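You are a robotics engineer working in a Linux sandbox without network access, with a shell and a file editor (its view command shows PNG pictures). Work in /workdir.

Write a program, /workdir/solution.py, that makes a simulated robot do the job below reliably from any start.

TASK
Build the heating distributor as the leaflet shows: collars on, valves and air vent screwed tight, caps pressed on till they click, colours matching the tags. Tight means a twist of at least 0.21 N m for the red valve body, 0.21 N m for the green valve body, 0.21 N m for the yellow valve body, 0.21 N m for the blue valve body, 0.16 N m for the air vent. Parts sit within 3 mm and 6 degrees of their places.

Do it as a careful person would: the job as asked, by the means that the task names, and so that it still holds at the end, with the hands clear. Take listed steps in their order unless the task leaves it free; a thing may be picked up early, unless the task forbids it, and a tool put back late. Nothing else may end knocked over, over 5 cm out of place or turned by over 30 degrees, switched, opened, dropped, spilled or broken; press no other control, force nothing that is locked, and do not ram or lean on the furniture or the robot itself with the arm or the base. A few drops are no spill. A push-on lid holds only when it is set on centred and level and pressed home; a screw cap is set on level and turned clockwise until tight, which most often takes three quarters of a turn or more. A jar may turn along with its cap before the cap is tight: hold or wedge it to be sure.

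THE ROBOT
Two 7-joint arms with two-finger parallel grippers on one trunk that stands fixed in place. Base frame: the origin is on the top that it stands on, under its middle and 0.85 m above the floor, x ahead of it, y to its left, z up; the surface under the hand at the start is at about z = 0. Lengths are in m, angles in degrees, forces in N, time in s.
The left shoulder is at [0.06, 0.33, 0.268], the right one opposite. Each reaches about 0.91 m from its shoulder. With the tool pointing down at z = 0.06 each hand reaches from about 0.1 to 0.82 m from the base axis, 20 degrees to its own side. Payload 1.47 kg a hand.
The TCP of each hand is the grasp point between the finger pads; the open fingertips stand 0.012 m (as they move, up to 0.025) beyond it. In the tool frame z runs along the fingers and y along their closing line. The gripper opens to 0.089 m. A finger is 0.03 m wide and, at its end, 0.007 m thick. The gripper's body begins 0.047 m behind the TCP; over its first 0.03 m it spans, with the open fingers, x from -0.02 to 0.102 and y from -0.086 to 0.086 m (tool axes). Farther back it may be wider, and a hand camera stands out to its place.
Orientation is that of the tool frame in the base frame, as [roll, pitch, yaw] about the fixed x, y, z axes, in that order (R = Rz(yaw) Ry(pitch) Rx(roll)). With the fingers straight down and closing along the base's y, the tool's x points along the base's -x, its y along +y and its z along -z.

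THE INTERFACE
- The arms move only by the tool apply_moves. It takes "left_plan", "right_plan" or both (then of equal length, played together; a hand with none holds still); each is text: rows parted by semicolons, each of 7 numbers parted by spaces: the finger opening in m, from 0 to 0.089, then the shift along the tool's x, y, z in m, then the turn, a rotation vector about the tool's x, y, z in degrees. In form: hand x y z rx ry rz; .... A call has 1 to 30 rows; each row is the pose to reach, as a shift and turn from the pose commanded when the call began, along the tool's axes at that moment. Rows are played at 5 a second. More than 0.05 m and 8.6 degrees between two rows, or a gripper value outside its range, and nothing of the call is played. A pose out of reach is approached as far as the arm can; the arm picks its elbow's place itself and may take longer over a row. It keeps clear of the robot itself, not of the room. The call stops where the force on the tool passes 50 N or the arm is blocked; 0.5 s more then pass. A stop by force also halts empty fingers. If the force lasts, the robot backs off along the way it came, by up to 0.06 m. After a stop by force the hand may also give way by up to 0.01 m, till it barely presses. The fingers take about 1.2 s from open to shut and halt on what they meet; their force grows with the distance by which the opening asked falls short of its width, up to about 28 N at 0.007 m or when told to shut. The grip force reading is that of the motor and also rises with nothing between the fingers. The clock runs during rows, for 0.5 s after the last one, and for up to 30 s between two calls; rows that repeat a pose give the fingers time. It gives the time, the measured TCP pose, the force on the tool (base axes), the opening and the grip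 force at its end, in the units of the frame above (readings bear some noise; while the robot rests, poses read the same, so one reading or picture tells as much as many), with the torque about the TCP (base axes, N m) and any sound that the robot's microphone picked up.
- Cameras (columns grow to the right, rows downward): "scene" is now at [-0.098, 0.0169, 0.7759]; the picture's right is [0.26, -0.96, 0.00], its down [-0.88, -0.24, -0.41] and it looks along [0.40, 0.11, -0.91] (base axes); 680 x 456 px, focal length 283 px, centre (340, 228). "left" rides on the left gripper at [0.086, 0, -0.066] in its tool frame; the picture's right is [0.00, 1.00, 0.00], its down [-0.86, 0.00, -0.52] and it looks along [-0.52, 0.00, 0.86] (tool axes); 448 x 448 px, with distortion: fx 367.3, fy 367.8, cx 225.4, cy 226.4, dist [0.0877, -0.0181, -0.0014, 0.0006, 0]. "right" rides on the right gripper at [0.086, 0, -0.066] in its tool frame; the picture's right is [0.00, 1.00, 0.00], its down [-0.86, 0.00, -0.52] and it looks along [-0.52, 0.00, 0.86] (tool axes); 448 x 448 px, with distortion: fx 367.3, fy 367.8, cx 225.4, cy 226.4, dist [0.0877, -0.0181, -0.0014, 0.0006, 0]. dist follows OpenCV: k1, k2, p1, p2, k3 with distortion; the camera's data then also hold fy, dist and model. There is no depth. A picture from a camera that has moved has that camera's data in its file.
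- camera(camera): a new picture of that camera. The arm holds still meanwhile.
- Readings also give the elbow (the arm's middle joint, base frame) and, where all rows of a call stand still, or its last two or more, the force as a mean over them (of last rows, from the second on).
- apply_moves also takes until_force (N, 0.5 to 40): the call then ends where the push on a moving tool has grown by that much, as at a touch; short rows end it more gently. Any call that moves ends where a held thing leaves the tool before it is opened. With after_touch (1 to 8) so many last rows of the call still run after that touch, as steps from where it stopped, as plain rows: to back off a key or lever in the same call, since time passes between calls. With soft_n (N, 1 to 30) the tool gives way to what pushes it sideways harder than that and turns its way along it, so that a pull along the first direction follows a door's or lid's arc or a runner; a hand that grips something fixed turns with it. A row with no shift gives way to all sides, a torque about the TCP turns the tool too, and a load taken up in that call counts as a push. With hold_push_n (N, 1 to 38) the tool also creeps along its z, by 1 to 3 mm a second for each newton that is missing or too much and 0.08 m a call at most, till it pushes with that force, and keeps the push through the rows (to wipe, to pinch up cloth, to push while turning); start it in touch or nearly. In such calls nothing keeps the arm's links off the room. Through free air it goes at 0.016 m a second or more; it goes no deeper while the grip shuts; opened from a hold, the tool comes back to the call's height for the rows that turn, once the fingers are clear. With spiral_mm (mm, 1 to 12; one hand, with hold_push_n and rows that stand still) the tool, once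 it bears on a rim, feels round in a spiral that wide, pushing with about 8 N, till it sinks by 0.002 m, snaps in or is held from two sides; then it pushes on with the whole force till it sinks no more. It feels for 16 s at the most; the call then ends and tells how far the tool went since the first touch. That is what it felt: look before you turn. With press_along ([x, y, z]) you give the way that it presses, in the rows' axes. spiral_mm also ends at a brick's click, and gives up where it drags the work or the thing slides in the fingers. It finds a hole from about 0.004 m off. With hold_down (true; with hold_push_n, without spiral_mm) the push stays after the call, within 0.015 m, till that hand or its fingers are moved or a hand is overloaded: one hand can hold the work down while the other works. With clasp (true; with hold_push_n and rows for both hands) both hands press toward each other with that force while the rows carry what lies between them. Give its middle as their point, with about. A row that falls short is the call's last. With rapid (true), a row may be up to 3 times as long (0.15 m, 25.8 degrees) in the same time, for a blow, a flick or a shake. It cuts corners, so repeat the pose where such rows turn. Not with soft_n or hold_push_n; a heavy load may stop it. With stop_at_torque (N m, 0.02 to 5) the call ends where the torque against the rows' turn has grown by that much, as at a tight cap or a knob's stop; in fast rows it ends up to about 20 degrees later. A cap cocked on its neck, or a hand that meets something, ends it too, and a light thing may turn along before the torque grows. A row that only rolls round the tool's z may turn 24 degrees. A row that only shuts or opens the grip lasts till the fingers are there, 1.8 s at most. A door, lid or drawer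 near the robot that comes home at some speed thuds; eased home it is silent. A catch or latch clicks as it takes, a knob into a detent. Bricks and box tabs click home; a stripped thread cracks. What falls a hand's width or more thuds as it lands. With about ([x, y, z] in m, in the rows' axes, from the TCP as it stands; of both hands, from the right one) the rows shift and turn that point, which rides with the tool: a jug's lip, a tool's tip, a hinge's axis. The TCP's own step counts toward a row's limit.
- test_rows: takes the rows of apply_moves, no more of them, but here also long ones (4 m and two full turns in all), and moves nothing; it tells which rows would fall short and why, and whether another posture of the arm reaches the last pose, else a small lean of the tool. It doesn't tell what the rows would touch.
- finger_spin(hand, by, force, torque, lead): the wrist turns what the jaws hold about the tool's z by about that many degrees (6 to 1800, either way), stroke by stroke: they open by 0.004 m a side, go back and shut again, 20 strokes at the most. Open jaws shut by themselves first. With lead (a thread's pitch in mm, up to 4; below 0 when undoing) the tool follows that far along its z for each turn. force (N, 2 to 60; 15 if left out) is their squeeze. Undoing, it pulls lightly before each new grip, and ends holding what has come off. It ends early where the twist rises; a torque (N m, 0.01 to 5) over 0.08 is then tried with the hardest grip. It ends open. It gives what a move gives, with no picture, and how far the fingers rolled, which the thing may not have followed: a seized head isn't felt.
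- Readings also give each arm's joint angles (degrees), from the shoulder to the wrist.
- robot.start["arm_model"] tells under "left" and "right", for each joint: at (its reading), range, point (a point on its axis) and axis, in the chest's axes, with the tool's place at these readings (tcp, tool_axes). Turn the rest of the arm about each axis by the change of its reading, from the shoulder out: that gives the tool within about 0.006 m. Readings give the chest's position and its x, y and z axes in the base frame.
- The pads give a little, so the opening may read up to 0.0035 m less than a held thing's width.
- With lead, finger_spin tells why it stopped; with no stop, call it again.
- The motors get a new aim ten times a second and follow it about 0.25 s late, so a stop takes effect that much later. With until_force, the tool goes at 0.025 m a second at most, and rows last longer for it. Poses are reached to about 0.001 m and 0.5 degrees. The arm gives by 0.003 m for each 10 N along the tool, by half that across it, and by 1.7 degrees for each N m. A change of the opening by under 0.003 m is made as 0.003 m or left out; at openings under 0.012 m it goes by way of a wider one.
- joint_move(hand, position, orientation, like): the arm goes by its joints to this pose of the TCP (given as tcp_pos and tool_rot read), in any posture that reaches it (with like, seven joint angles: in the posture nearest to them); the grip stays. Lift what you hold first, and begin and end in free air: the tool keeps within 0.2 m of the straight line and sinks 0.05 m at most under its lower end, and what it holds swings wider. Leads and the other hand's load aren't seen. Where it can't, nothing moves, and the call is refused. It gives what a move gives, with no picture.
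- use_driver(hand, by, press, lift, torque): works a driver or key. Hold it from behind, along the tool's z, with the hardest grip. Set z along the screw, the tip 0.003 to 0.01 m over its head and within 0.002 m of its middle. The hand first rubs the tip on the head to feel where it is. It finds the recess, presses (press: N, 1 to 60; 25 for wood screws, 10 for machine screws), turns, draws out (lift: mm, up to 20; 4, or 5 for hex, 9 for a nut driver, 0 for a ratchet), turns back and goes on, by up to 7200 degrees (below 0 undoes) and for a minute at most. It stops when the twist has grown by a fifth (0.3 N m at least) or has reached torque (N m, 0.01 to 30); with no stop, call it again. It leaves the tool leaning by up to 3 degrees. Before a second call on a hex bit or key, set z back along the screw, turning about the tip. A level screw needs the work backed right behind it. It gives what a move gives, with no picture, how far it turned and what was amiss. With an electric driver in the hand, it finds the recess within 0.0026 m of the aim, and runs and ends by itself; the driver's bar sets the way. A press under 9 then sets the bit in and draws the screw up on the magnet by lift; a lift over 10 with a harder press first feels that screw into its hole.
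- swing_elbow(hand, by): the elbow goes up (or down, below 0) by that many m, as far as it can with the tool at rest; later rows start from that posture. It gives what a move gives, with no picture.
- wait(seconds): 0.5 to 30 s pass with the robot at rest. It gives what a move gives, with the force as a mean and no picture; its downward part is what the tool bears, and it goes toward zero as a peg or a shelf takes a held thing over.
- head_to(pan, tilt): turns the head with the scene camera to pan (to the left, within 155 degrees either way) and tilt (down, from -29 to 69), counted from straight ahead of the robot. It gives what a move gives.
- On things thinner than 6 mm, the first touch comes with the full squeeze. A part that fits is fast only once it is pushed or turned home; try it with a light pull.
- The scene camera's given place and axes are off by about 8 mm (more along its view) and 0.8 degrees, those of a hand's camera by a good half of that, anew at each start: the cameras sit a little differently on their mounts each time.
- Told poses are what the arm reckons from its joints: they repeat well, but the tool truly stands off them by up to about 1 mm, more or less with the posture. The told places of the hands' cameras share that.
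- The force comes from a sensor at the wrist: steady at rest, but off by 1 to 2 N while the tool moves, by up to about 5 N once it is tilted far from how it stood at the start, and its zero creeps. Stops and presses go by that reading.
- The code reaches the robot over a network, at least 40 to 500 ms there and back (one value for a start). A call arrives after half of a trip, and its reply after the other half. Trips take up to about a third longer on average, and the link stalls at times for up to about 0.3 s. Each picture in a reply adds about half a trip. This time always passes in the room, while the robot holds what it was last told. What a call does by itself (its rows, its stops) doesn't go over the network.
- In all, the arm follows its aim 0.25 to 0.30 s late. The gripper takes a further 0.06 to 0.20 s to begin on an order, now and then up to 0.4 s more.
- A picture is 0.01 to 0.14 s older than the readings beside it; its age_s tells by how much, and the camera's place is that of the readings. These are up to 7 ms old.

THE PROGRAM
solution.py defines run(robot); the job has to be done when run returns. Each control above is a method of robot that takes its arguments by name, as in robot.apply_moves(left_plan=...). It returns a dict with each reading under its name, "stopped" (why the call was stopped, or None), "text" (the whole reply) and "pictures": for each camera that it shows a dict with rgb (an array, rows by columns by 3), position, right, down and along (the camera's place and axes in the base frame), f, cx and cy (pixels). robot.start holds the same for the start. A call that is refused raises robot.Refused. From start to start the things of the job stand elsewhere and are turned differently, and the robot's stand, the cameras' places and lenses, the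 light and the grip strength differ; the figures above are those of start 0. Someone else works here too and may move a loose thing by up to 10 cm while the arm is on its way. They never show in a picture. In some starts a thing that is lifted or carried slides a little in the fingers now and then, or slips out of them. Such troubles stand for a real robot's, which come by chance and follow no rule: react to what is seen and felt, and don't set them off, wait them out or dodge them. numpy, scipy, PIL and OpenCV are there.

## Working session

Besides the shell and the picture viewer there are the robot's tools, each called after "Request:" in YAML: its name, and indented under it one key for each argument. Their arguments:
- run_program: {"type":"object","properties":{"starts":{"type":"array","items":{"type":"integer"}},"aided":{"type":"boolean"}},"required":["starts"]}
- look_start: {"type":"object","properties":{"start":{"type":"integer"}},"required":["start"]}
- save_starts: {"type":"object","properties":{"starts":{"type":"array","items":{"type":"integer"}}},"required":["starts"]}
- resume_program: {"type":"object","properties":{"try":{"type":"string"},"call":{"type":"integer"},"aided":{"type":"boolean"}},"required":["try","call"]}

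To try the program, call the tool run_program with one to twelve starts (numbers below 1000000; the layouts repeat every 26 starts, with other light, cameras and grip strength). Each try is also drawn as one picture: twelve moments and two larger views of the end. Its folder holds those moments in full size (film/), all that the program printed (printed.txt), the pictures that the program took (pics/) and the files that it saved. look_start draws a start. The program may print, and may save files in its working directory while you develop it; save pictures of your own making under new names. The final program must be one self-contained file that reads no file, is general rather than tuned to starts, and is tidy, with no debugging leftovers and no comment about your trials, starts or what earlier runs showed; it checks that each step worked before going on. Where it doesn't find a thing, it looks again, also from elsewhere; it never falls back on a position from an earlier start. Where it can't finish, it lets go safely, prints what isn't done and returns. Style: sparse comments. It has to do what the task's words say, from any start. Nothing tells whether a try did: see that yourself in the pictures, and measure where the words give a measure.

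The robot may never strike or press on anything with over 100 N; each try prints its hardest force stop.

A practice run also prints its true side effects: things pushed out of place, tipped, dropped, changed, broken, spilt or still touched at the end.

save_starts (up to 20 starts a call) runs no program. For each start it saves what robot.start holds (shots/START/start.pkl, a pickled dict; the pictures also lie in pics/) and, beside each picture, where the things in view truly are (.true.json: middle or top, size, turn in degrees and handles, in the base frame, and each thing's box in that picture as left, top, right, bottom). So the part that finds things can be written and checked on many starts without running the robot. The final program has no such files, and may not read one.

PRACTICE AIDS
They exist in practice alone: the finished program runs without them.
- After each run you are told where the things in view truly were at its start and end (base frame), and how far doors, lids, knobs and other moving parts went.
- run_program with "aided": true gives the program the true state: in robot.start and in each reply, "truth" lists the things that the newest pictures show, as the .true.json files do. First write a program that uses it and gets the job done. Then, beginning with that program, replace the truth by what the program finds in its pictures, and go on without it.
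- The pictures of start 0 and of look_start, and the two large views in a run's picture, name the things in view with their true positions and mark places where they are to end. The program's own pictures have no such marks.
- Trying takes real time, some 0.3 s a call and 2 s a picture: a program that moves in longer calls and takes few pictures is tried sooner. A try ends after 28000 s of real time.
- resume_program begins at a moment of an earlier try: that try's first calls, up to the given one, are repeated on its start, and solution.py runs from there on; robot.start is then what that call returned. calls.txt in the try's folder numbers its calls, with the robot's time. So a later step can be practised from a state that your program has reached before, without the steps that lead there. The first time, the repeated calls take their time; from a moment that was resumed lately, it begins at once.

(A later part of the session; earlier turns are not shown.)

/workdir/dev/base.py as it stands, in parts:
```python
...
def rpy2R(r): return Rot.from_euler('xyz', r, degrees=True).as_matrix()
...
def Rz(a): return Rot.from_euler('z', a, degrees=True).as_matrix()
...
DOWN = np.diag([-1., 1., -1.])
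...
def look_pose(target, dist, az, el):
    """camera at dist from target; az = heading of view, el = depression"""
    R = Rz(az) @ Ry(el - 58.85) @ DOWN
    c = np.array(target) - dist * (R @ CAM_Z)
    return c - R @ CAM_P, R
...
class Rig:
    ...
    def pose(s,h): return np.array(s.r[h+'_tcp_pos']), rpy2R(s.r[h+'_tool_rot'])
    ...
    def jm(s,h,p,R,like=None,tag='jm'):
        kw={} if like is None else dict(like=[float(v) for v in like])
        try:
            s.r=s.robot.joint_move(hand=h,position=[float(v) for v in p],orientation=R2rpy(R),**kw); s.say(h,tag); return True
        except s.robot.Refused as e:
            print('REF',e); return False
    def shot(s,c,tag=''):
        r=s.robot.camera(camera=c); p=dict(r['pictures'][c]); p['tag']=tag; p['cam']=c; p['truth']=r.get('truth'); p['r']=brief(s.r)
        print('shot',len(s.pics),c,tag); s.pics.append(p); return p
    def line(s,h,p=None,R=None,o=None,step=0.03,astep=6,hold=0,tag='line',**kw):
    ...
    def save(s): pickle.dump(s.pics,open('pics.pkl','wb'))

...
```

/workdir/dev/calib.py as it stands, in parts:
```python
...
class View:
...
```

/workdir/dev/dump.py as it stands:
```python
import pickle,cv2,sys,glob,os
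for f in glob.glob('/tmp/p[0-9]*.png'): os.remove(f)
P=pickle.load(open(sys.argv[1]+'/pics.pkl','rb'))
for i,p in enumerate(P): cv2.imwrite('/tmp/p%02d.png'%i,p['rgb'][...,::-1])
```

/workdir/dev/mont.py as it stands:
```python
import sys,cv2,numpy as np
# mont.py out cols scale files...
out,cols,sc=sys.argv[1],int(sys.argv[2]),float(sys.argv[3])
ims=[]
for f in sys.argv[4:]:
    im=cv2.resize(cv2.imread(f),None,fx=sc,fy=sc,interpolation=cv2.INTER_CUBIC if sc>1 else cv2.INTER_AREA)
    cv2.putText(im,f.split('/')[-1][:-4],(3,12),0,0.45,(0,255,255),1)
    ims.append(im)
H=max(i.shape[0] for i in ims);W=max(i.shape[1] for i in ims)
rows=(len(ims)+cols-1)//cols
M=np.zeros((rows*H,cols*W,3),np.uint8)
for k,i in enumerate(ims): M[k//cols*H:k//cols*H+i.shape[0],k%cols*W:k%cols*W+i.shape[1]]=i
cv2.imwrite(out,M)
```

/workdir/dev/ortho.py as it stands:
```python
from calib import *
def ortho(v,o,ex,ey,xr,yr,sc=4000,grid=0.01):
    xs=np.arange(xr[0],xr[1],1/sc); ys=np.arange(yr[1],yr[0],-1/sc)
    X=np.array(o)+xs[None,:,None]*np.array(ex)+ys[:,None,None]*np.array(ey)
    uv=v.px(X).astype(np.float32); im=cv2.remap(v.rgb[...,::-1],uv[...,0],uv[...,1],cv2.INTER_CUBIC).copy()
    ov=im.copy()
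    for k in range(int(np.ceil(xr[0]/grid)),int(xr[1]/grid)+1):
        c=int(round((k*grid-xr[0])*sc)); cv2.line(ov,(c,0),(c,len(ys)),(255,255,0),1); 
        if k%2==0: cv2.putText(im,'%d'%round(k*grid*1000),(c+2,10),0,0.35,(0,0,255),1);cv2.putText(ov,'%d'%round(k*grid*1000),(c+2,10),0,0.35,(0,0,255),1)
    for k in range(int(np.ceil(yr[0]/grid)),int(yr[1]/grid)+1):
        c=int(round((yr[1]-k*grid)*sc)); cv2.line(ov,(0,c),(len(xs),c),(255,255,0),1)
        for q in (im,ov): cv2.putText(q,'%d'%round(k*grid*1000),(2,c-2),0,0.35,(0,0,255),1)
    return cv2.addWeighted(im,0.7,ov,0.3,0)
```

View /tmp/a.png

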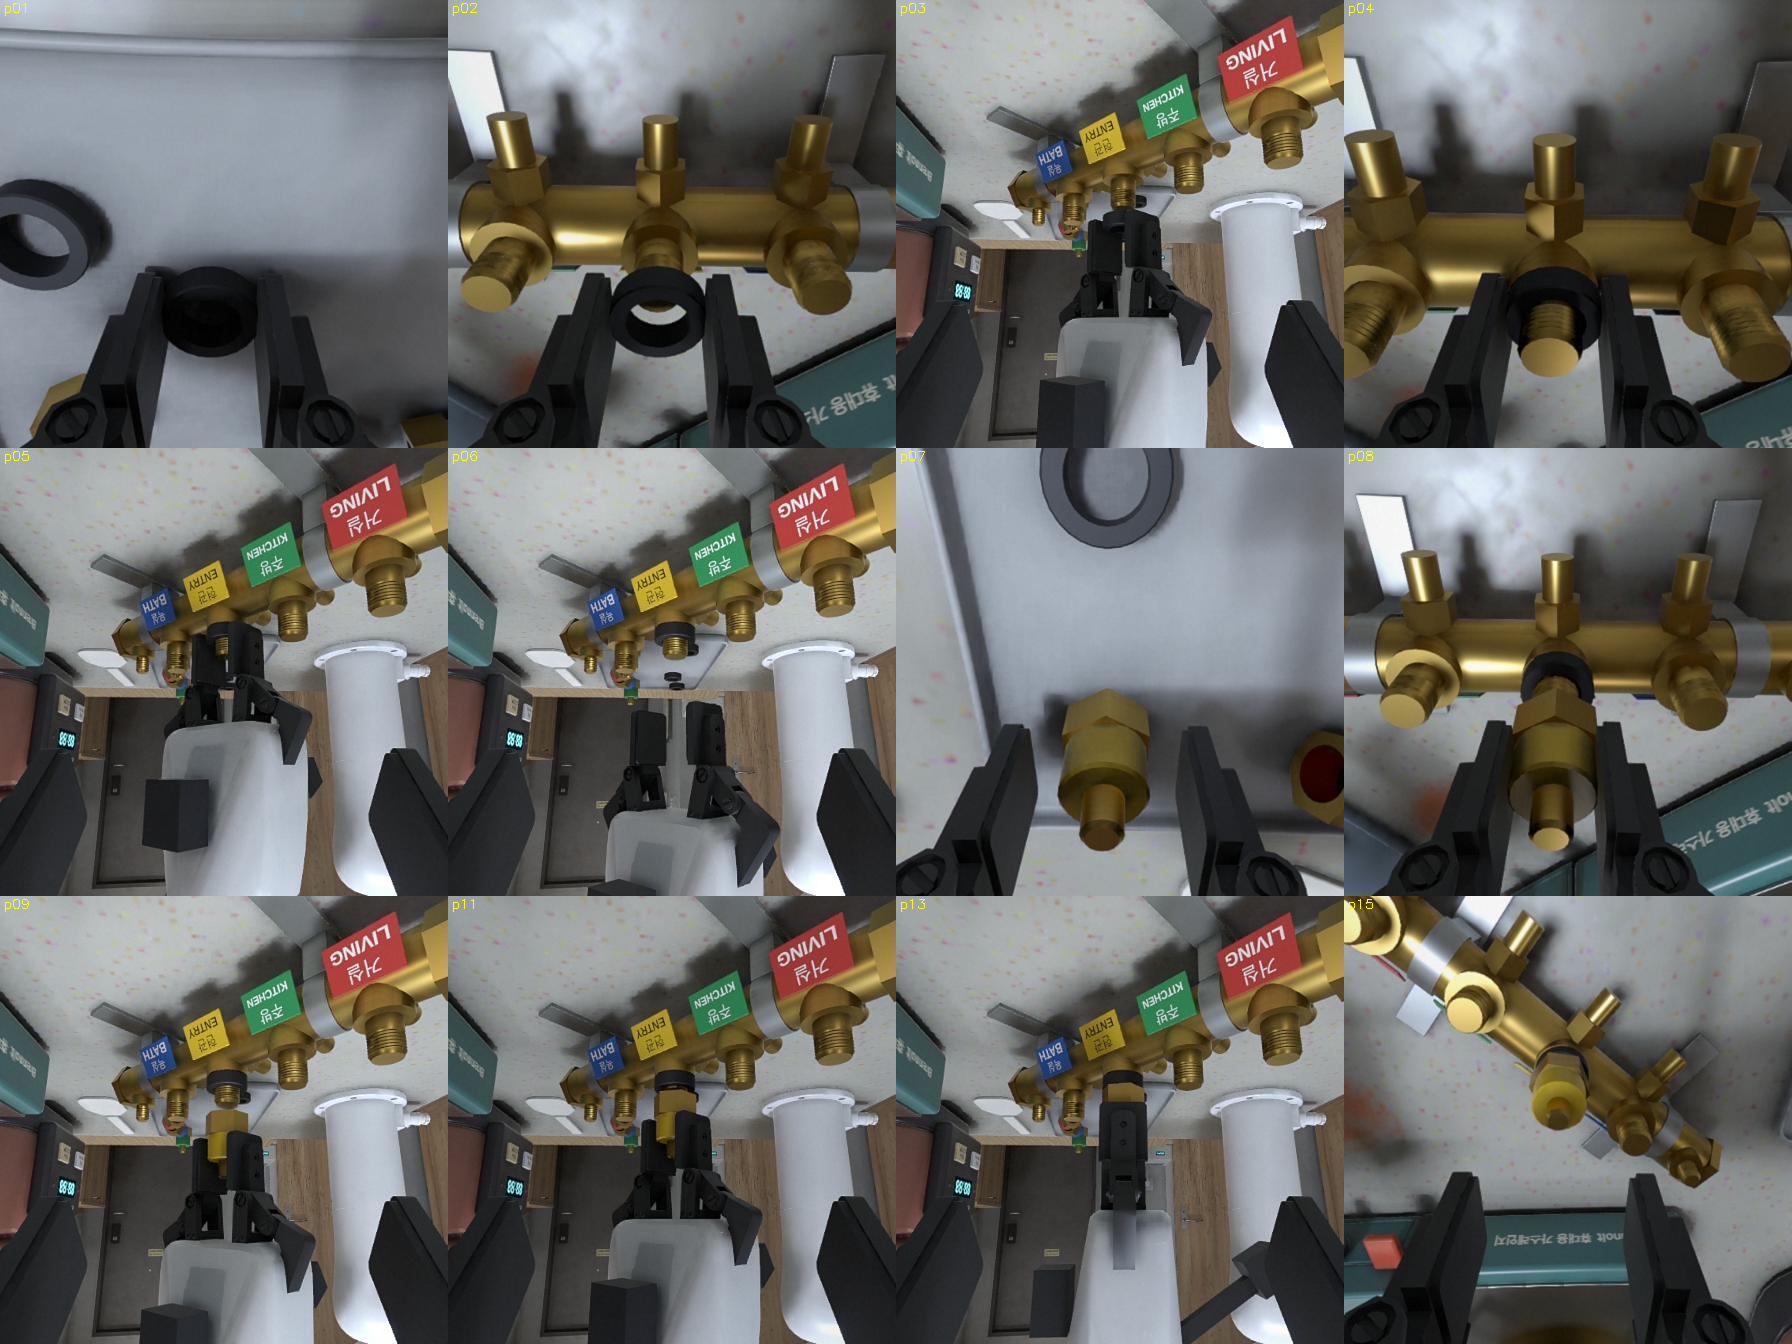

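```bash
cd /workdir; grep -n finger_spin runs/007_start1/calls.txt; ls runs/007_start1/pics | wc -l
cat dev/base.py > solution.py; cat >> solution.py <<'E'
def run(robot):
    g=Rig(robot); L='left'
    o=np.array([0.262,0.067,0]);ex=Rz(48)[:,0];ey=Rz(48)[:,1];ez=np.array([0,0,1.])
    st=o+0.021*ex+0.0008*ey
    def tr():
        for t in g.r.get('truth') or []:
            if t['name'] in('yellow valve body','distributor bar','yellow valve cap'): print('      ',t['name'],t['centre'],t['yaw'],t['tilt'],end='')
        print(' pics',list(g.r['pictures']))
    g.oleft=0.041
    p=g.pose(L)[0]; p[2]=0.124
    yaw=-42+90
    g.line(L,p,Rz(yaw)@DOWN,astep=8); tr()
    for k in range(2):
        g.line(L,o=0.0); tr()
        g.line(L,g.pose(L)[0]-[0,0,0.0008],Rz(yaw-155)@DOWN,astep=8,stop_at_torque=0.15); tr()
        g.line(L,o=0.041)
        g.line(L,R=Rz(yaw)@DOWN,astep=8); tr()
    g.line(L,o=0.0); tr()
    for k in range(24):
        yaw-=5 
        g.line(L,R=Rz(yaw)@DOWN,astep=2.5,hold=2); tr()
        if abs(g.r['left_ft_torque'][2])>0.5: break
    g.line(L,o=0.041); tr()
    g.line(L,st+0.2*ez,Rz(-42)@DOWN,o=0.046); g.shot(L); tr()
    g.jm('right',[0.3,-0.35,0.35],DOWN)
    v=np.array([0.287,-0.187,0])
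    g.line(L,v+0.2*ez,Rz(-42)@DOWN); g.line(L,v+0.1*ez); g.line(L,v+0.036*ez,step=0.01); g.shot(L)
    g.line(L,o=0.0,tag='close'); g.line(L,v+0.19*ez); g.line(L,st+0.18*ez,Rz(-42)@DOWN); g.line(L,st+0.16*ez); g.shot(L); tr()
    g.jm('right',*look_pose(st+0.1*ez,0.27,95,15)); g.shot('right')
    g.line(L,st+0.125*ez,step=0.002,until_force=4,tag='insert'); g.shot(L); g.shot('right'); tr()
    for f in (8,12,16,20,25,30,35):
        g.line(L,hold=4,hold_push_n=f,tag='push%d'%f); tr()
    g.shot('right')
    g.line(L,o=0.046); g.line(L,st+0.2*ez); g.shot(L); g.shot('right'); tr()
    g.save()
E
```

```text
45:45 123.6 s finger_spin
47:47 161.5 s finger_spin
49:49 174.6 s finger_spin
40
```

Request:
resume_program:
  try: "runs/007_start1"
  call: 46
  aided: true

```text
start 1: the program ran to its end; ended at 242 s after 64 calls; force stops 0; side effects: none; picture: runs/008_start1/film.png
truly, at the start (base frame, m): distributor bar middle [0.262, 0.067, 0.044], turned 48.0 degrees; seal collar middle [0.235, 0.526, 0.009], turned -73.0 degrees; seal collar middle [0.248, 0.449, 0.009], turned -77.0 degrees; seal collar middle [0.269, 0.347, 0.009], turned 73.0 degrees; seal collar middle [0.24, 0.299, 0.009], turned -91.0 degrees; red valve body middle [0.338, 0.393, 0.018], turned 68.0 degrees; red valve cap middle [0.223, -0.263, 0.017], turned 109.0 degrees; green valve body middle [0.323, 0.499, 0.028], turned -91.0 degrees; green valve cap middle [0.337, -0.334, 0.017], turned -151.0 degrees; yellow valve body middle [0.32, 0.298, 0.028], turned -91.0 degrees; yellow valve cap middle [0.287, -0.187, 0.017], turned 87.0 degrees; blue valve body middle [0.33, 0.447, 0.018], turned 111.0 degrees; blue valve cap middle [0.29, -0.379, 0.017], turned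 -99.0 degrees; air vent middle [0.231, -0.175, 0.019], turned -4.0 degrees; canister lever middle [0.429, -0.063, 0.062], turned to 0.0 degrees (shut 0.0, open 45.0); camping stove knob middle [0.435, -0.12, 0.05], turned to 0.0 degrees (shut 0.0, open 150.0)
truly, at the end (base frame, m): distributor bar middle [0.261, 0.066, 0.044], turned 48.0 degrees; seal collar middle [0.235, 0.526, 0.009], turned -73.0 degrees; seal collar middle [0.248, 0.449, 0.009], turned -77.0 degrees; seal collar middle [0.276, 0.082, 0.071], turned 29.0 degrees; seal collar middle [0.24, 0.299, 0.009], turned -91.0 degrees; red valve body middle [0.338, 0.393, 0.018], turned 68.0 degrees; red valve cap middle [0.223, -0.263, 0.017], turned 109.0 degrees; green valve body middle [0.323, 0.499, 0.028], turned -91.0 degrees; green valve cap middle [0.337, -0.334, 0.017], turned -151.0 degrees; yellow valve body middle [0.276, 0.082, 0.099], turned -138.0 degrees; yellow valve cap middle [0.276, 0.082, 0.123], turned 92.0 degrees; blue valve body middle [0.33, 0.447, 0.018], turned 111.0 degrees; blue valve cap middle [0.29, -0.379, 0.017], turned -99.0 degrees; air vent middle [0.236, -0.173, 0.019], turned 14.0 degrees; canister lever middle [0.429, -0.063, 0.062], turned to 0.0 degrees (shut 0.0, open 45.0); camping stove knob middle [0.435, -0.12, 0.05], turned to 0.0 degrees (shut 0.0, open 150.0)
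truly, parts that move: canister lever turns from 0 (shut) to 45 (open) degrees: 0 at the start, 0 to 0 on the way, 0 at the end; camping stove knob turns from 0 (shut) to 150 (open) degrees: 0 at the start, 0 to 0 on the way, 0 at the end
valve cap [0.276, 0.082, 0.129] 88.0 0 pics []
push8 t 226.8 [0.2755, 0.0818, 0.1432] [-179.9, 0.0, 138.0] F [-3.4, 1.3, 9.0] T [0.03, 0.0, 0.0] o 0.0296 27.7 []
       distributor bar [0.261, 0.066, 0.044] 48.0 0       yellow valve body [0.275, 0.082, 0.099] -138.0 0       yellow valve cap [0.276, 0.081, 0.124] 87.0 0 pics []
push12 t 228.6 [0.2755, 0.0818, 0.1431] [-179.9, 0.0, 138.0] F [-4.1, 2.3, 11.4] T [0.07, 0.05, 0.0] o 0.0296 27.5 []
       distributor bar [0.261, 0.066, 0.044] 48.0 0       yellow valve body [0.275, 0.082, 0.099] -138.0 0       yellow valve cap [0.276, 0.081, 0.124] 88.0 0 pics []
push16 t 230.4 [0.2755, 0.0818, 0.1431] [-179.9, 0.0, 138.0] F [-6.0, 4.2, 15.9] T [0.11, 0.03, -0.01] o 0.0296 27.5 []
       distributor bar [0.261, 0.066, 0.044] 48.0 0       yellow valve body [0.275, 0.082, 0.099] -138.0 0       yellow valve cap [0.276, 0.081, 0.124] 88.0 0 pics []
push20 t 232.3 [0.2756, 0.0818, 0.1429] [-179.9, 0.0, 138.0] F [-7.3, 5.9, 20.2] T [0.12, 0.05, 0.0] o 0.0296 28.0 []
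       distributor bar [0.261, 0.066, 0.044] 48.0 0       yellow valve body [0.275, 0.082, 0.099] -138.0 0       yellow valve cap [0.276, 0.081, 0.124] 88.0 0 pics []
push25 t 234.1 [0.2764, 0.081, 0.1403] [-179.9, 0.3, 138.0] F [-5.3, 5.7, 22.9] T [0.12, 0.12, -0.01] o 0.0296 27.8 []
       distributor bar [0.261, 0.066, 0.044] 48.0 0       yellow valve body [0.275, 0.082, 0.099] -138.0 0       yellow valve cap [0.276, 0.081, 0.124] 90.0 1 pics []
push30 t 235.9 [0.2768, 0.0807, 0.1364] [-179.9, 0.5, 137.9] F [-8.3, 7.1, 29.8] T [0.13, 0.08, -0.05] o 0.0296 27.8 ['heard: snap']
       distributor bar [0.261, 0.066, 0.044] 48.0 0       yellow valve body [0.276, 0.082, 0.099] -138.0 0       yellow valve cap [0.276, 0.082, 0.123] 92.0 1 pics []
push35 t 237.7 [0.2774, 0.0798, 0.1333] [-179.9, 0.5, 137.9] F [-6.7, 5.2, 28.8] T [0.18, 0.1, -0.04] o 0.0296 28.3 []
       distributor bar [0.261, 0.066, 0.044] 48.0 0       yellow valve body [0.276, 0.082, 0.099] -138.0 0       yellow valve cap [0.276, 0.082, 0.123] 92.0 1 pics []
shot 6 right 
line t 239.9 [0.2773, 0.0799, 0.1333] [-179.9, 0.8, 137.9] F [-0.3, -0.3, 0.3] T [0.03, -0.05, 0.01] o 0.0456 0.1 []
line t 241.3 [0.2737, 0.0855, 0.1854] [-179.8, 0.2, 137.9] F [-0.2, -0.2, -0.1] T [0.02, -0.02, 0.0] o 0.0456 0.0 []
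shot 7 left 
shot 8 right 
       distributor bar [0.261, 0.066, 0.044] 48.0 0       yellow valve body [0.276, 0.082, 0.099] -138.0 0       yellow valve cap [0.276, 0.082, 0.123] 92.0 0 pics []
```

```bash
cd /workdir; cat runs/008_start1/printed.txt | sed -e 's/distributor //; s/yellow valve //g; s/ pics \[\]//' | awk 'NR<=95' | paste - - | sed -E 's/ +/ /g; s/line t //; s/cap \[0.287.*//' | cut -c1-230;  python3 dev/dump.py runs/008_start1; python3 dev/mont.py /tmp/a.png 4 1 /tmp/p0[1-8].png
```

```text
127.2 [0.2758, 0.0829, 0.1233] [180.0, 0.2, -131.8] F [-0.4, 0.1, 0.4] T [-0.04, -0.06, 0.0] o 0.0408 0.0 []	 bar [0.262, 0.068, 0.044] 48.0 0 body [0.276, 0.083, 0.101] -133.0 0 
129.0 [0.2756, 0.0829, 0.1234] [-180.0, 0.2, -131.9] F [-1.1, 0.4, 0.7] T [0.01, -0.04, 0.01] o 0.0269 27.5 []	 bar [0.262, 0.068, 0.044] 48.0 0 body [0.276, 0.083, 0.101] -133.0 0 
133.9 [0.2756, 0.084, 0.1232] [179.7, -0.3, 75.6] F [1.0, 9.4, 5.4] T [0.27, -0.29, -0.01] o 0.0269 27.6 []	 bar [0.262, 0.068, 0.044] 48.0 0 body [0.276, 0.084, 0.101] 74.0 0 
136.2 [0.2755, 0.0839, 0.1231] [179.7, -0.5, 75.5] F [-0.3, -0.2, -0.1] T [0.03, -0.04, 0.0] o 0.0408 0.1 []	line t 140.9 [0.2755, 0.0829, 0.1226] [180.0, -0.7, -131.8] F [0.0, -0.6, 0.2] T [0.07, 0.01, -0.01] o 0.0408 0.1 []
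 bar [0.262, 0.068, 0.044] 48.0 0 body [0.276, 0.084, 0.101] 74.0 0 
 bar [0.262, 0.068, 0.044] 48.0 0 body [0.276, 0.084, 0.101] 74.0 0 
 bar [0.261, 0.067, 0.044] 48.0 0 body [0.275, 0.082, 0.1] -78.0 0 
153.9 [0.2734, 0.0822, 0.1231] [179.9, -0.1, -132.3] F [0.1, 0.1, 0.0] T [-0.04, 0.02, 0.0] o 0.0408 0.1 []	 bar [0.261, 0.067, 0.044] 48.0 0 body [0.275, 0.082, 0.1] -78.0 0 
155.4 [0.2747, 0.0816, 0.1234] [-180.0, -0.2, -132.3] F [2.1, -2.8, 0.3] T [-0.04, -0.08, 0.02] o 0.0264 27.8 []	 bar [0.261, 0.067, 0.044] 48.0 0 body [0.275, 0.082, 0.1] -78.0 0 
157.1 [0.2746, 0.0817, 0.1234] [180.0, -0.2, -136.6] F [2.5, -3.1, 0.1] T [0.05, -0.03, 0.02] o 0.0264 27.8 []	 bar [0.261, 0.067, 0.044] 48.0 0 body [0.275, 0.082, 0.1] -82.0 0 
158.8 [0.2745, 0.0818, 0.1234] [-179.9, -0.1, -142.3] F [0.6, -3.6, 0.0] T [-0.03, 0.08, 0.02] o 0.0264 27.9 []	 bar [0.261, 0.067, 0.044] 48.0 0 body [0.275, 0.082, 0.1] -88.0 0 
160.4 [0.2744, 0.0818, 0.1234] [-179.9, 0.0, -146.7] F [-0.1, -3.4, 0.1] T [-0.21, -0.16, 0.03] o 0.0264 27.7 []	 bar [0.261, 0.067, 0.044] 48.0 0 body [0.275, 0.082, 0.1] -92.0 0 
162.2 [0.2744, 0.0819, 0.1234] [-179.9, 0.0, -152.2] F [0.1, -3.1, -0.1] T [-0.2, -0.1, 0.01] o 0.0264 28.2 []	 bar [0.261, 0.067, 0.044] 48.0 0 body [0.275, 0.082, 0.1] -97.0 0 
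163.8 [0.2743, 0.0819, 0.1233] [179.9, 0.2, -157.2] F [-0.8, 0.5, 0.0] T [-0.2, -0.14, 0.01] o 0.0264 27.9 []	 bar [0.261, 0.067, 0.044] 48.0 0 body [0.275, 0.082, 0.1] -102.0 0 
165.4 [0.2743, 0.0821, 0.1233] [179.9, -0.1, -161.7] F [-1.1, 0.5, 0.0] T [0.05, -0.18, -0.02] o 0.0264 27.5 []	 bar [0.261, 0.067, 0.044] 48.0 0 body [0.275, 0.082, 0.1] -107.0 0 
167.2 [0.2742, 0.0822, 0.1231] [179.9, -0.1, -167.2] F [-0.1, 0.2, 0.3] T [0.1, 0.08, 0.04] o 0.0264 27.9 []	 bar [0.261, 0.067, 0.044] 48.0 0 body [0.275, 0.082, 0.1] -112.0 0 
168.8 [0.2742, 0.0823, 0.1231] [179.9, -0.1, -171.9] F [-0.1, -1.4, 0.0] T [0.12, -0.18, -0.04] o 0.0264 28.2 []	 bar [0.261, 0.067, 0.044] 48.0 0 body [0.275, 0.082, 0.1] -117.0 0 
170.6 [0.2742, 0.0824, 0.123] [179.9, 0.0, -176.9] F [-0.6, 1.6, 1.6] T [-0.07, 0.05, 0.04] o 0.0264 27.7 []	 bar [0.261, 0.067, 0.044] 48.0 0 body [0.275, 0.082, 0.1] -122.0 0 
172.5 [0.2741, 0.0826, 0.123] [179.9, 0.0, 177.7] F [-0.3, -1.0, 0.2] T [-0.03, -0.18, -0.04] o 0.0264 28.0 []	 bar [0.261, 0.067, 0.044] 48.0 0 body [0.275, 0.082, 0.1] -127.0 0 
174.1 [0.2741, 0.0827, 0.1229] [-180.0, 0.1, 173.3] F [-0.2, -1.5, 0.2] T [0.34, -0.05, -0.03] o 0.0264 28.3 []	 bar [0.261, 0.067, 0.044] 48.0 0 body [0.275, 0.082, 0.099] -131.0 0 
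175.9 [0.2744, 0.0827, 0.1229] [-180.0, 0.1, 168.1] F [0.1, 0.5, 0.2] T [-0.15, -0.02, 0.26] o 0.0264 27.6 []	 bar [0.261, 0.067, 0.044] 48.0 0 body [0.275, 0.082, 0.099] -134.0 0 
177.7 [0.2741, 0.0827, 0.1229] [179.8, 0.1, 163.5] F [-0.7, 2.8, 0.9] T [0.22, -0.06, 0.27] o 0.0269 27.8 []	 bar [0.261, 0.067, 0.044] 48.0 0 body [0.275, 0.082, 0.099] -136.0 0 
179.5 [0.2744, 0.0828, 0.1228] [-179.8, -0.1, 157.6] F [1.2, 4.6, 0.7] T [0.09, -0.05, 0.31] o 0.0269 28.0 []	 bar [0.261, 0.067, 0.044] 48.0 0 body [0.275, 0.082, 0.099] -136.0 0 
181.1 [0.2744, 0.0829, 0.1227] [179.9, 0.2, 152.9] F [0.3, 2.5, 0.8] T [0.36, -0.18, 0.05] o 0.0269 27.8 []	 bar [0.261, 0.067, 0.044] 48.0 0 body [0.275, 0.082, 0.099] -136.0 0 
182.7 [0.2744, 0.083, 0.1226] [-180.0, 0.0, 147.9] F [-0.2, 4.0, 0.5] T [0.08, -0.06, 0.23] o 0.0269 28.2 []	 bar [0.261, 0.067, 0.044] 48.0 0 body [0.275, 0.082, 0.099] -136.0 0 
184.3 [0.2741, 0.0835, 0.1226] [179.9, -0.1, 143.6] F [1.1, 3.9, 0.4] T [0.14, -0.12, 0.32] o 0.0264 27.6 []	 bar [0.261, 0.067, 0.044] 48.0 0 body [0.275, 0.082, 0.099] -136.0 0 
186.1 [0.2741, 0.0837, 0.1225] [-179.9, 0.0, 137.7] F [1.7, 5.5, 0.2] T [0.03, -0.06, 0.33] o 0.0269 27.7 []	 bar [0.261, 0.067, 0.044] 48.0 0 body [0.275, 0.082, 0.099] -137.0 0 
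187.7 [0.2742, 0.0835, 0.1225] [179.9, -0.1, 133.1] F [0.6, 5.4, 0.1] T [0.24, -0.14, 0.15] o 0.0269 28.0 []	 bar [0.261, 0.067, 0.044] 48.0 0 body [0.275, 0.082, 0.099] -137.0 0 
189.5 [0.2743, 0.0834, 0.1226] [-179.9, -0.4, 127.6] F [2.0, 5.5, -0.1] T [0.17, -0.08, 0.15] o 0.0269 27.8 []	 bar [0.261, 0.066, 0.044] 48.0 0 body [0.275, 0.082, 0.099] -137.0 0 
191.1 [0.2745, 0.0832, 0.1226] [179.9, 0.4, 123.1] F [1.5, 4.3, 0.5] T [0.04, -0.07, 0.23] o 0.0264 27.7 []	 bar [0.261, 0.066, 0.044] 48.0 0 body [0.275, 0.082, 0.099] -137.0 0 
192.9 [0.2749, 0.0825, 0.1226] [-180.0, 0.2, 118.5] F [2.0, 0.9, 0.2] T [0.09, -0.05, 0.28] o 0.0269 28.0 []	 bar [0.261, 0.066, 0.044] 48.0 0 body [0.275, 0.082, 0.099] -138.0 0 
194.7 [0.2752, 0.0822, 0.1226] [-180.0, -0.1, 112.8] F [1.1, 2.7, 0.3] T [0.11, -0.15, 0.3] o 0.0269 27.6 []	 bar [0.261, 0.066, 0.044] 48.0 0 body [0.275, 0.082, 0.099] -138.0 0 
196.3 [0.2751, 0.0826, 0.1226] [-179.9, 0.1, 107.8] F [2.2, 1.6, 0.2] T [0.05, -0.05, 0.26] o 0.0269 28.1 []	 bar [0.261, 0.066, 0.044] 48.0 0 body [0.275, 0.082, 0.099] -138.0 0 
197.7 [0.2741, 0.0825, 0.1224] [-179.8, 0.1, 107.3] F [-0.5, -0.2, 0.2] T [0.01, -0.08, 0.0] o 0.0408 0.1 []	 bar [0.261, 0.066, 0.044] 48.0 0 body [0.275, 0.082, 0.099] -138.0 0 
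199.7 [0.2756, 0.0828, 0.2009] [-179.9, 0.3, 138.1] F [0.2, -0.4, 0.2] T [0.06, 0.03, 0.0] o 0.0461 0.1 []	shot 0 left 
 bar [0.261, 0.066, 0.044] 48.0 0 body [0.275, 0.082, 0.099] -138.0 0 
207.0 [0.2866, -0.1874, 0.1992] [179.9, -0.2, 138.0] F [-0.1, 0.2, -0.3] T [-0.05, -0.01, 0.0] o 0.0461 0.0 []	line t 208.6 [0.2873, -0.1868, 0.1003] [180.0, -0.1, 138.0] F [-0.2, -0.1, 0.2] T [-0.01, -0.02, 0.02] o 0.0461 0.2 []
210.8 [0.2868, -0.1866, 0.0363] [180.0, -0.1, 138.0] F [-0.4, -0.2, 0.1] T [0.03, -0.07, 0.0] o 0.0461 0.1 []	shot 1 left 
close t 212.7 [0.2867, -0.1865, 0.036] [180.0, -0.1, 138.0] F [-0.3, -0.2, 0.4] T [0.03, -0.06, 0.0] o 0.0296 27.5 []	214.9 [0.2876, -0.1876, 0.1898] [180.0, -0.1, 138.0] F [-0.1, 0.3, -0.3] T [-0.06, -0.01, 0.0] o 0.0296 28.2 []
217.7 [0.2747, 0.0838, 0.18] [180.0, -0.1, 138.0] F [0.0, -0.3, 0.1] T [0.03, -0.01, -0.01] o 0.0296 27.7 []	line t 218.7 [0.2756, 0.0825, 0.1606] [180.0, -0.1, 138.0] F [-0.3, -0.2, 0.1] T [0.01, -0.05, 0.0] o 0.0296 27.6 []
shot 2 left 	 bar [0.261, 0.066, 0.044] 48.0 0 body [0.275, 0.082, 0.099] -138.0 0 cap [0.276, 0.082, 0.141] 87.0 0
jm t 221.4 [0.2888, -0.0692, 0.182] [179.9, 43.6, -85.1] F [-0.1, -0.1, -0.1] T [0.03, -0.04, 0.01] o 0.0887 0.1 []	shot 3 right 
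insert t 224.2 [0.275, 0.0826, 0.1479] [180.0, -0.1, 138.0] F [-0.6, -1.1, -0.7] T [-0.04, -0.05, 0.0] o 0.0296 28.1 ["stopped in row 8 (left hand): the force on the tool changed by as much as was asked; the commanded pose now lie
shot 5 right 	 bar [0.261, 0.066, 0.044] 48.0 0 body [0.275, 0.082, 0.099] -138.0 0 cap [0.276, 0.082, 0.129] 88.0 0
push8 t 226.8 [0.2755, 0.0818, 0.1432] [-179.9, 0.0, 138.0] F [-3.4, 1.3, 9.0] T [0.03, 0.0, 0.0] o 0.0296 27.7 []	 bar [0.261, 0.066, 0.044] 48.0 0 body [0.275, 0.082, 0.099] -138.0 0 cap [0.276, 0.081, 0.124] 87.0 0
push12 t 228.6 [0.2755, 0.0818, 0.1431] [-179.9, 0.0, 138.0] F [-4.1, 2.3, 11.4] T [0.07, 0.05, 0.0] o 0.0296 27.5 []	 bar [0.261, 0.066, 0.044] 48.0 0 body [0.275, 0.082, 0.099] -138.0 0 cap [0.276, 0.081, 0.124] 88.0 0
push16 t 230.4 [0.2755, 0.0818, 0.1431] [-179.9, 0.0, 138.0] F [-6.0, 4.2, 15.9] T [0.11, 0.03, -0.01] o 0.0296 27.5 []	 bar [0.261, 0.066, 0.044] 48.0 0 body [0.275, 0.082, 0.099] -138.0 0 cap [0.276, 0.081, 0.124] 88.0 0
push20 t 232.3 [0.2756, 0.0818, 0.1429] [-179.9, 0.0, 138.0] F [-7.3, 5.9, 20.2] T [0.12, 0.05, 0.0] o 0.0296 28.0 []	
```

View /tmp/a.png

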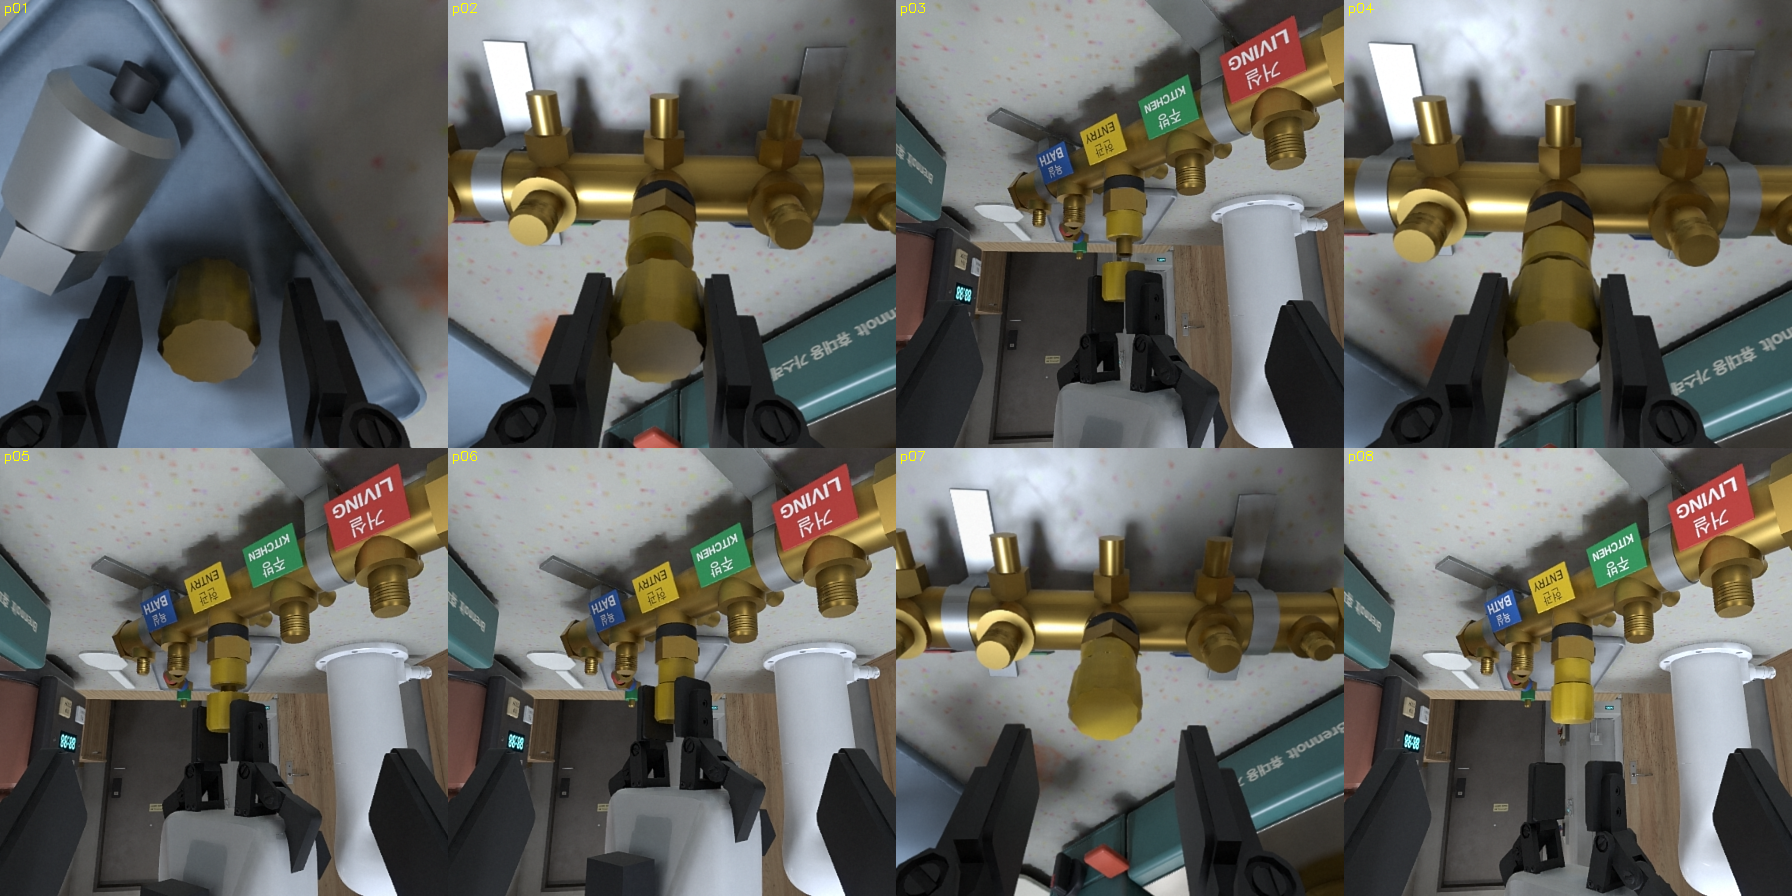

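```bash
cd /workdir/dev; python3 -c "
from ortho import *
P=pickle.load(open('../runs/005_start1/pics.pkl','rb')); C=pickle.load(open('/tmp/cal1.pkl','rb'))
V=[View(p,C[p['cam']]) for p in P]
def tool(i): r=P[i]['r']; return np.array(r['right_tcp_pos']),rpy2R(r['right_tool_rot'])
p,R=tool(35); a=ortho(V[35],p,R[:,0],R[:,2],(-.09,.125),(-.17,.035),3000)
p,R=tool(40); b=ortho(V[40],p,R[:,1],R[:,2],(-.1,.1),(-.17,.035),3000)
p,R=tool(41); c=ortho(V[41],p,R[:,1],R[:,2],(-.1,.1),(-.17,.035),3000)
top=np.hstack([a,b,c])
ez=np.array([0,0,1.])
def side(i,c,yaw,L,sc=6000):
    u=Rz(yaw)[:,0]; return ortho(V[i],c,u,Rz(yaw)[:,1],(-.04,.04),(-.025,.025),sc,0.005)
d=np.hstack([side(22,[0.338,0.393,0.018],68,0),side(23,[0.33,0.447,0.018],111,0),side(46,[0.231,-0.175,0.019],86,0)])
e=np.hstack([side(27,[0.269,0.347,0.014],0,0),side(19,[0.32,0.298,0.039],0,0),side(31,[0.287,-0.187,0.029],0,0)])
W=top.shape[1]
cv2.imwrite('/tmp/a.png',np.vstack([top]+[np.pad(x,((0,0),(0,W-x.shape[1]),(0,0))) for x in (d,e)]))
"
```

```text
(no output)
```

View /tmp/a.png

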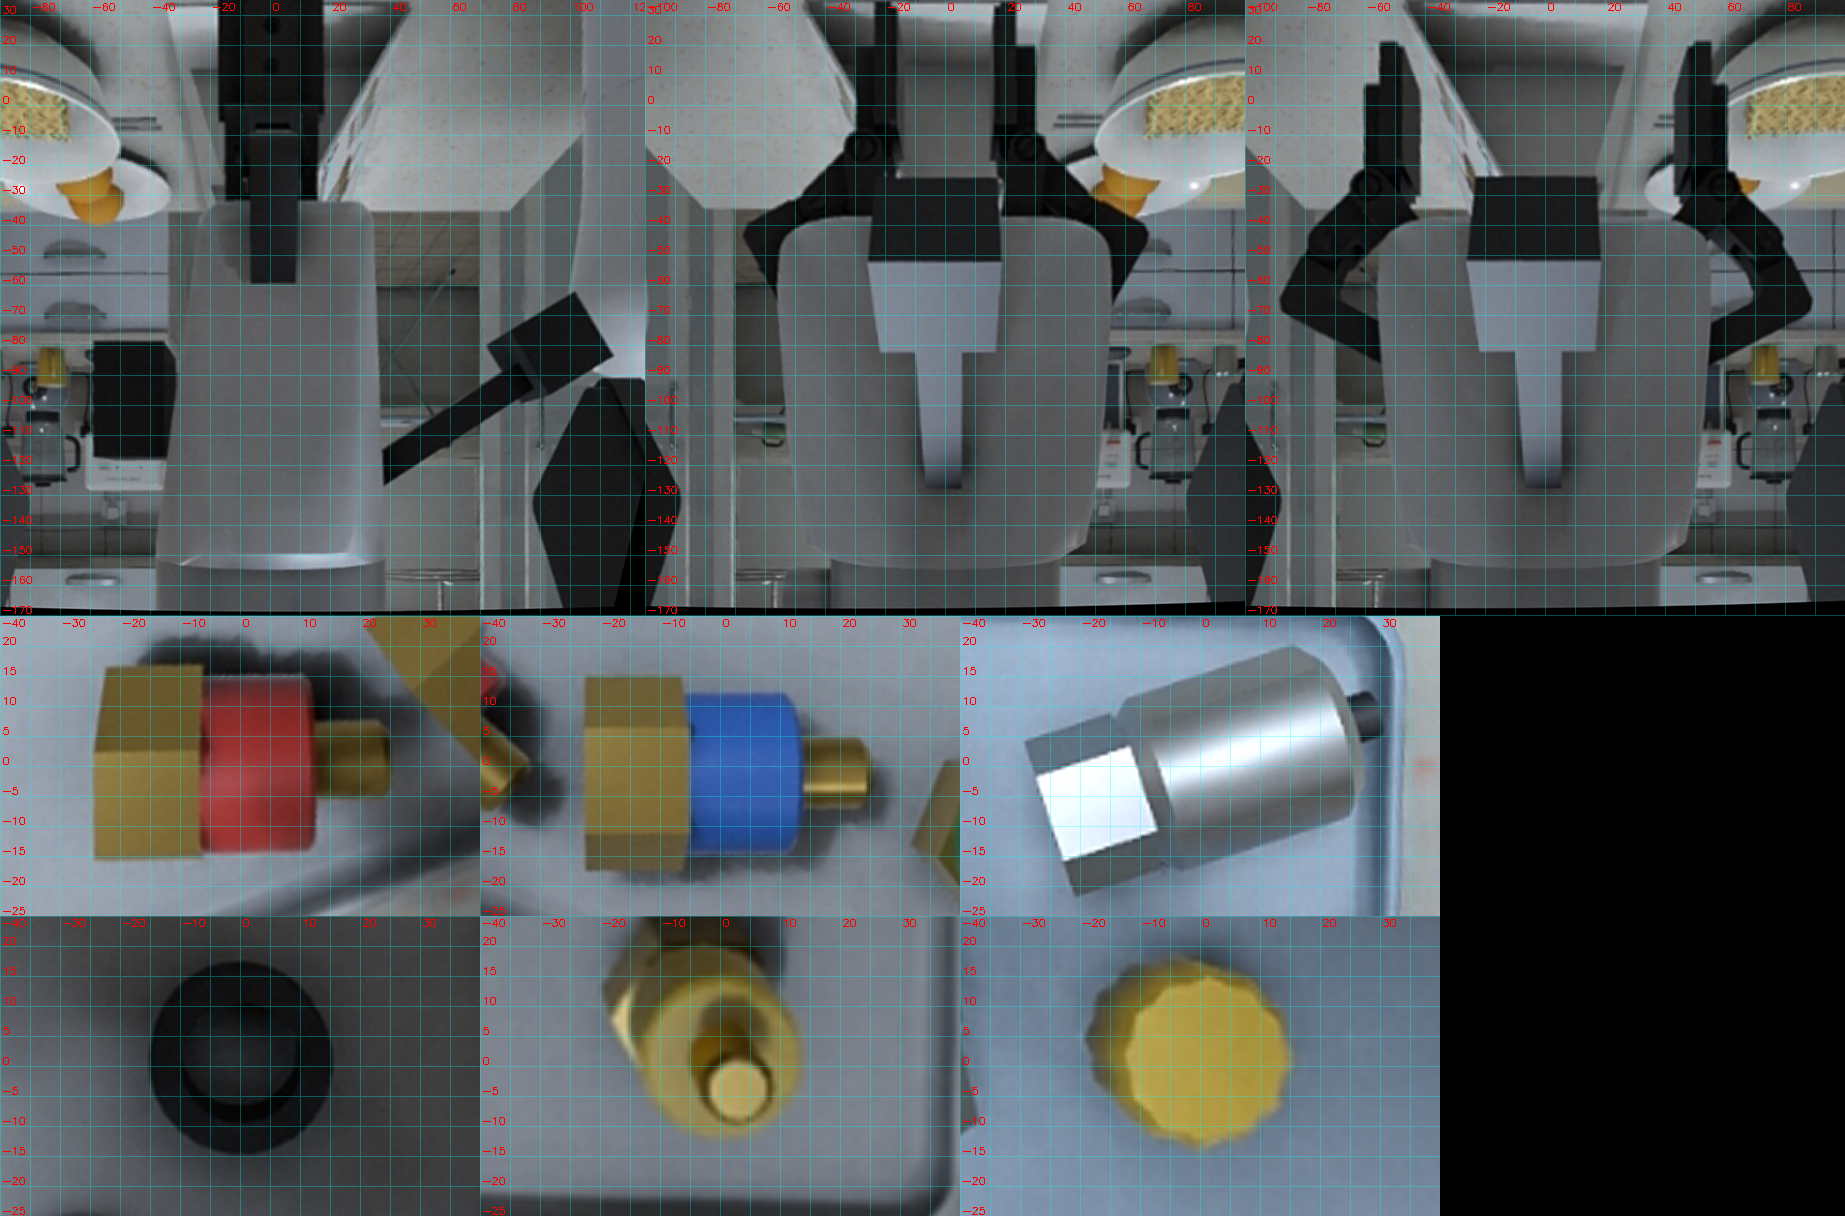

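```bash
cd /workdir; cat dev/base.py > solution.py; cat >> solution.py <<'E'
def run(robot):
    g=Rig(robot); L='left'; say=g.say; g.say=lambda *a:None
    o=np.array([0.262,0.067,0]);ex=Rz(48)[:,0];ey=Rz(48)[:,1];ez=np.array([0,0,1.])
    st=o+0.021*ex+0.0008*ey
    def tr(tag,*names):
        r=g.r; print(tag,r['left_tcp_pos'],r['left_tool_rot'][2],r['left_contact_force'],r['left_ft_torque'][2],r['left_opening'],[l for l in r['text'].split('\n') if 'heard' in l or 'spiral' in l or 'sank' in l],[(t['centre'],t['yaw'],t['tilt']) for t in g.r.get('truth') or [] if t['name'] in names+('distributor bar',) and t['centre'][2]>0.04])
    g.jm('right',[0.3,-0.35,0.35],DOWN)
    g.line(L,[0.269,0.347,0.1],DOWN,o=0.046); g.line(L,[0.269,0.347,0.0305],step=0.01)
    g.line(L,o=0.0)
    g.line(L,[0.269,0.347,0.14]); g.line(L,st+0.125*ez,Rz(-42)@DOWN); g.line(L,st+0.116*ez); g.shot(L)
    def probe(z0,z1,name):
        for d in (0.004,0.003,0.002,-0.002,-0.003,-0.004):
            g.line(L,st+d*ey+z0*ez); g.line(L,st+d*ey+z0*ez)
            g.line(L,st+d*ey+z1*ez,step=0.002,until_force=6); tr('probe %s %.3f'%(name,d),name)
            g.line(L,g.pose(L)[0]*[1,1,0]+z0*ez)
        g.line(L,st+z0*ez);g.line(L,st+z0*ez)
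    probe(0.118,0.102,'seal collar')
    g.line(L,st+0.088*ez,step=0.002,until_force=5); tr('collar','seal collar')
    g.line(L,o=0.046); g.line(L,st+0.15*ez)
    v=np.array([0.32,0.298,0])
    g.line(L,v+0.12*ez,DOWN); g.line(L,v+0.037*ez,step=0.01)
    g.line(L,o=0.0); g.line(L,v+0.16*ez); g.line(L,st+0.145*ez,Rz(48)@DOWN); g.line(L,st+0.126*ez); g.shot(L)
    N='yellow valve body'
    probe(0.126,0.112,N)
    g.line(L,st+0.11*ez,step=0.002,until_force=5); tr('valve',N)
    def rows(rs,**kw):
        g.r=robot.apply_moves(left_plan=';'.join(' '.join('%.5f'%v for v in r) for r in rs),**kw)
    rows([[0,0,0,0.0015,0,0,0]]); tr('pre',N)
    for k in range(6):
        n=9 if k<5 else 8
        rows([[0,0,0,0,0,0,20*(i+1)] for i in range(n)],stop_at_torque=0.15); tr('turn %s'%bool(g.r['stopped']),N)
        if k==5: break
        rows([[0.041,0,0,0,0,0,0]]+[[0.041,0,0,0,0,0,-20*(i+1)] for i in range(9)]+[[0.041,0,0,0.001,0,0,-180],[0,0,0,0.001,0,0,-180]]); tr('back',N)
    for k in range(22):
        rows([[0,0,0,0,0,0,3 if k<6 else 2]]*2); tr('step',N)
    g.line(L,o=0.041); tr('open',N)
    g.save()
E
```

```text
(no output)
```

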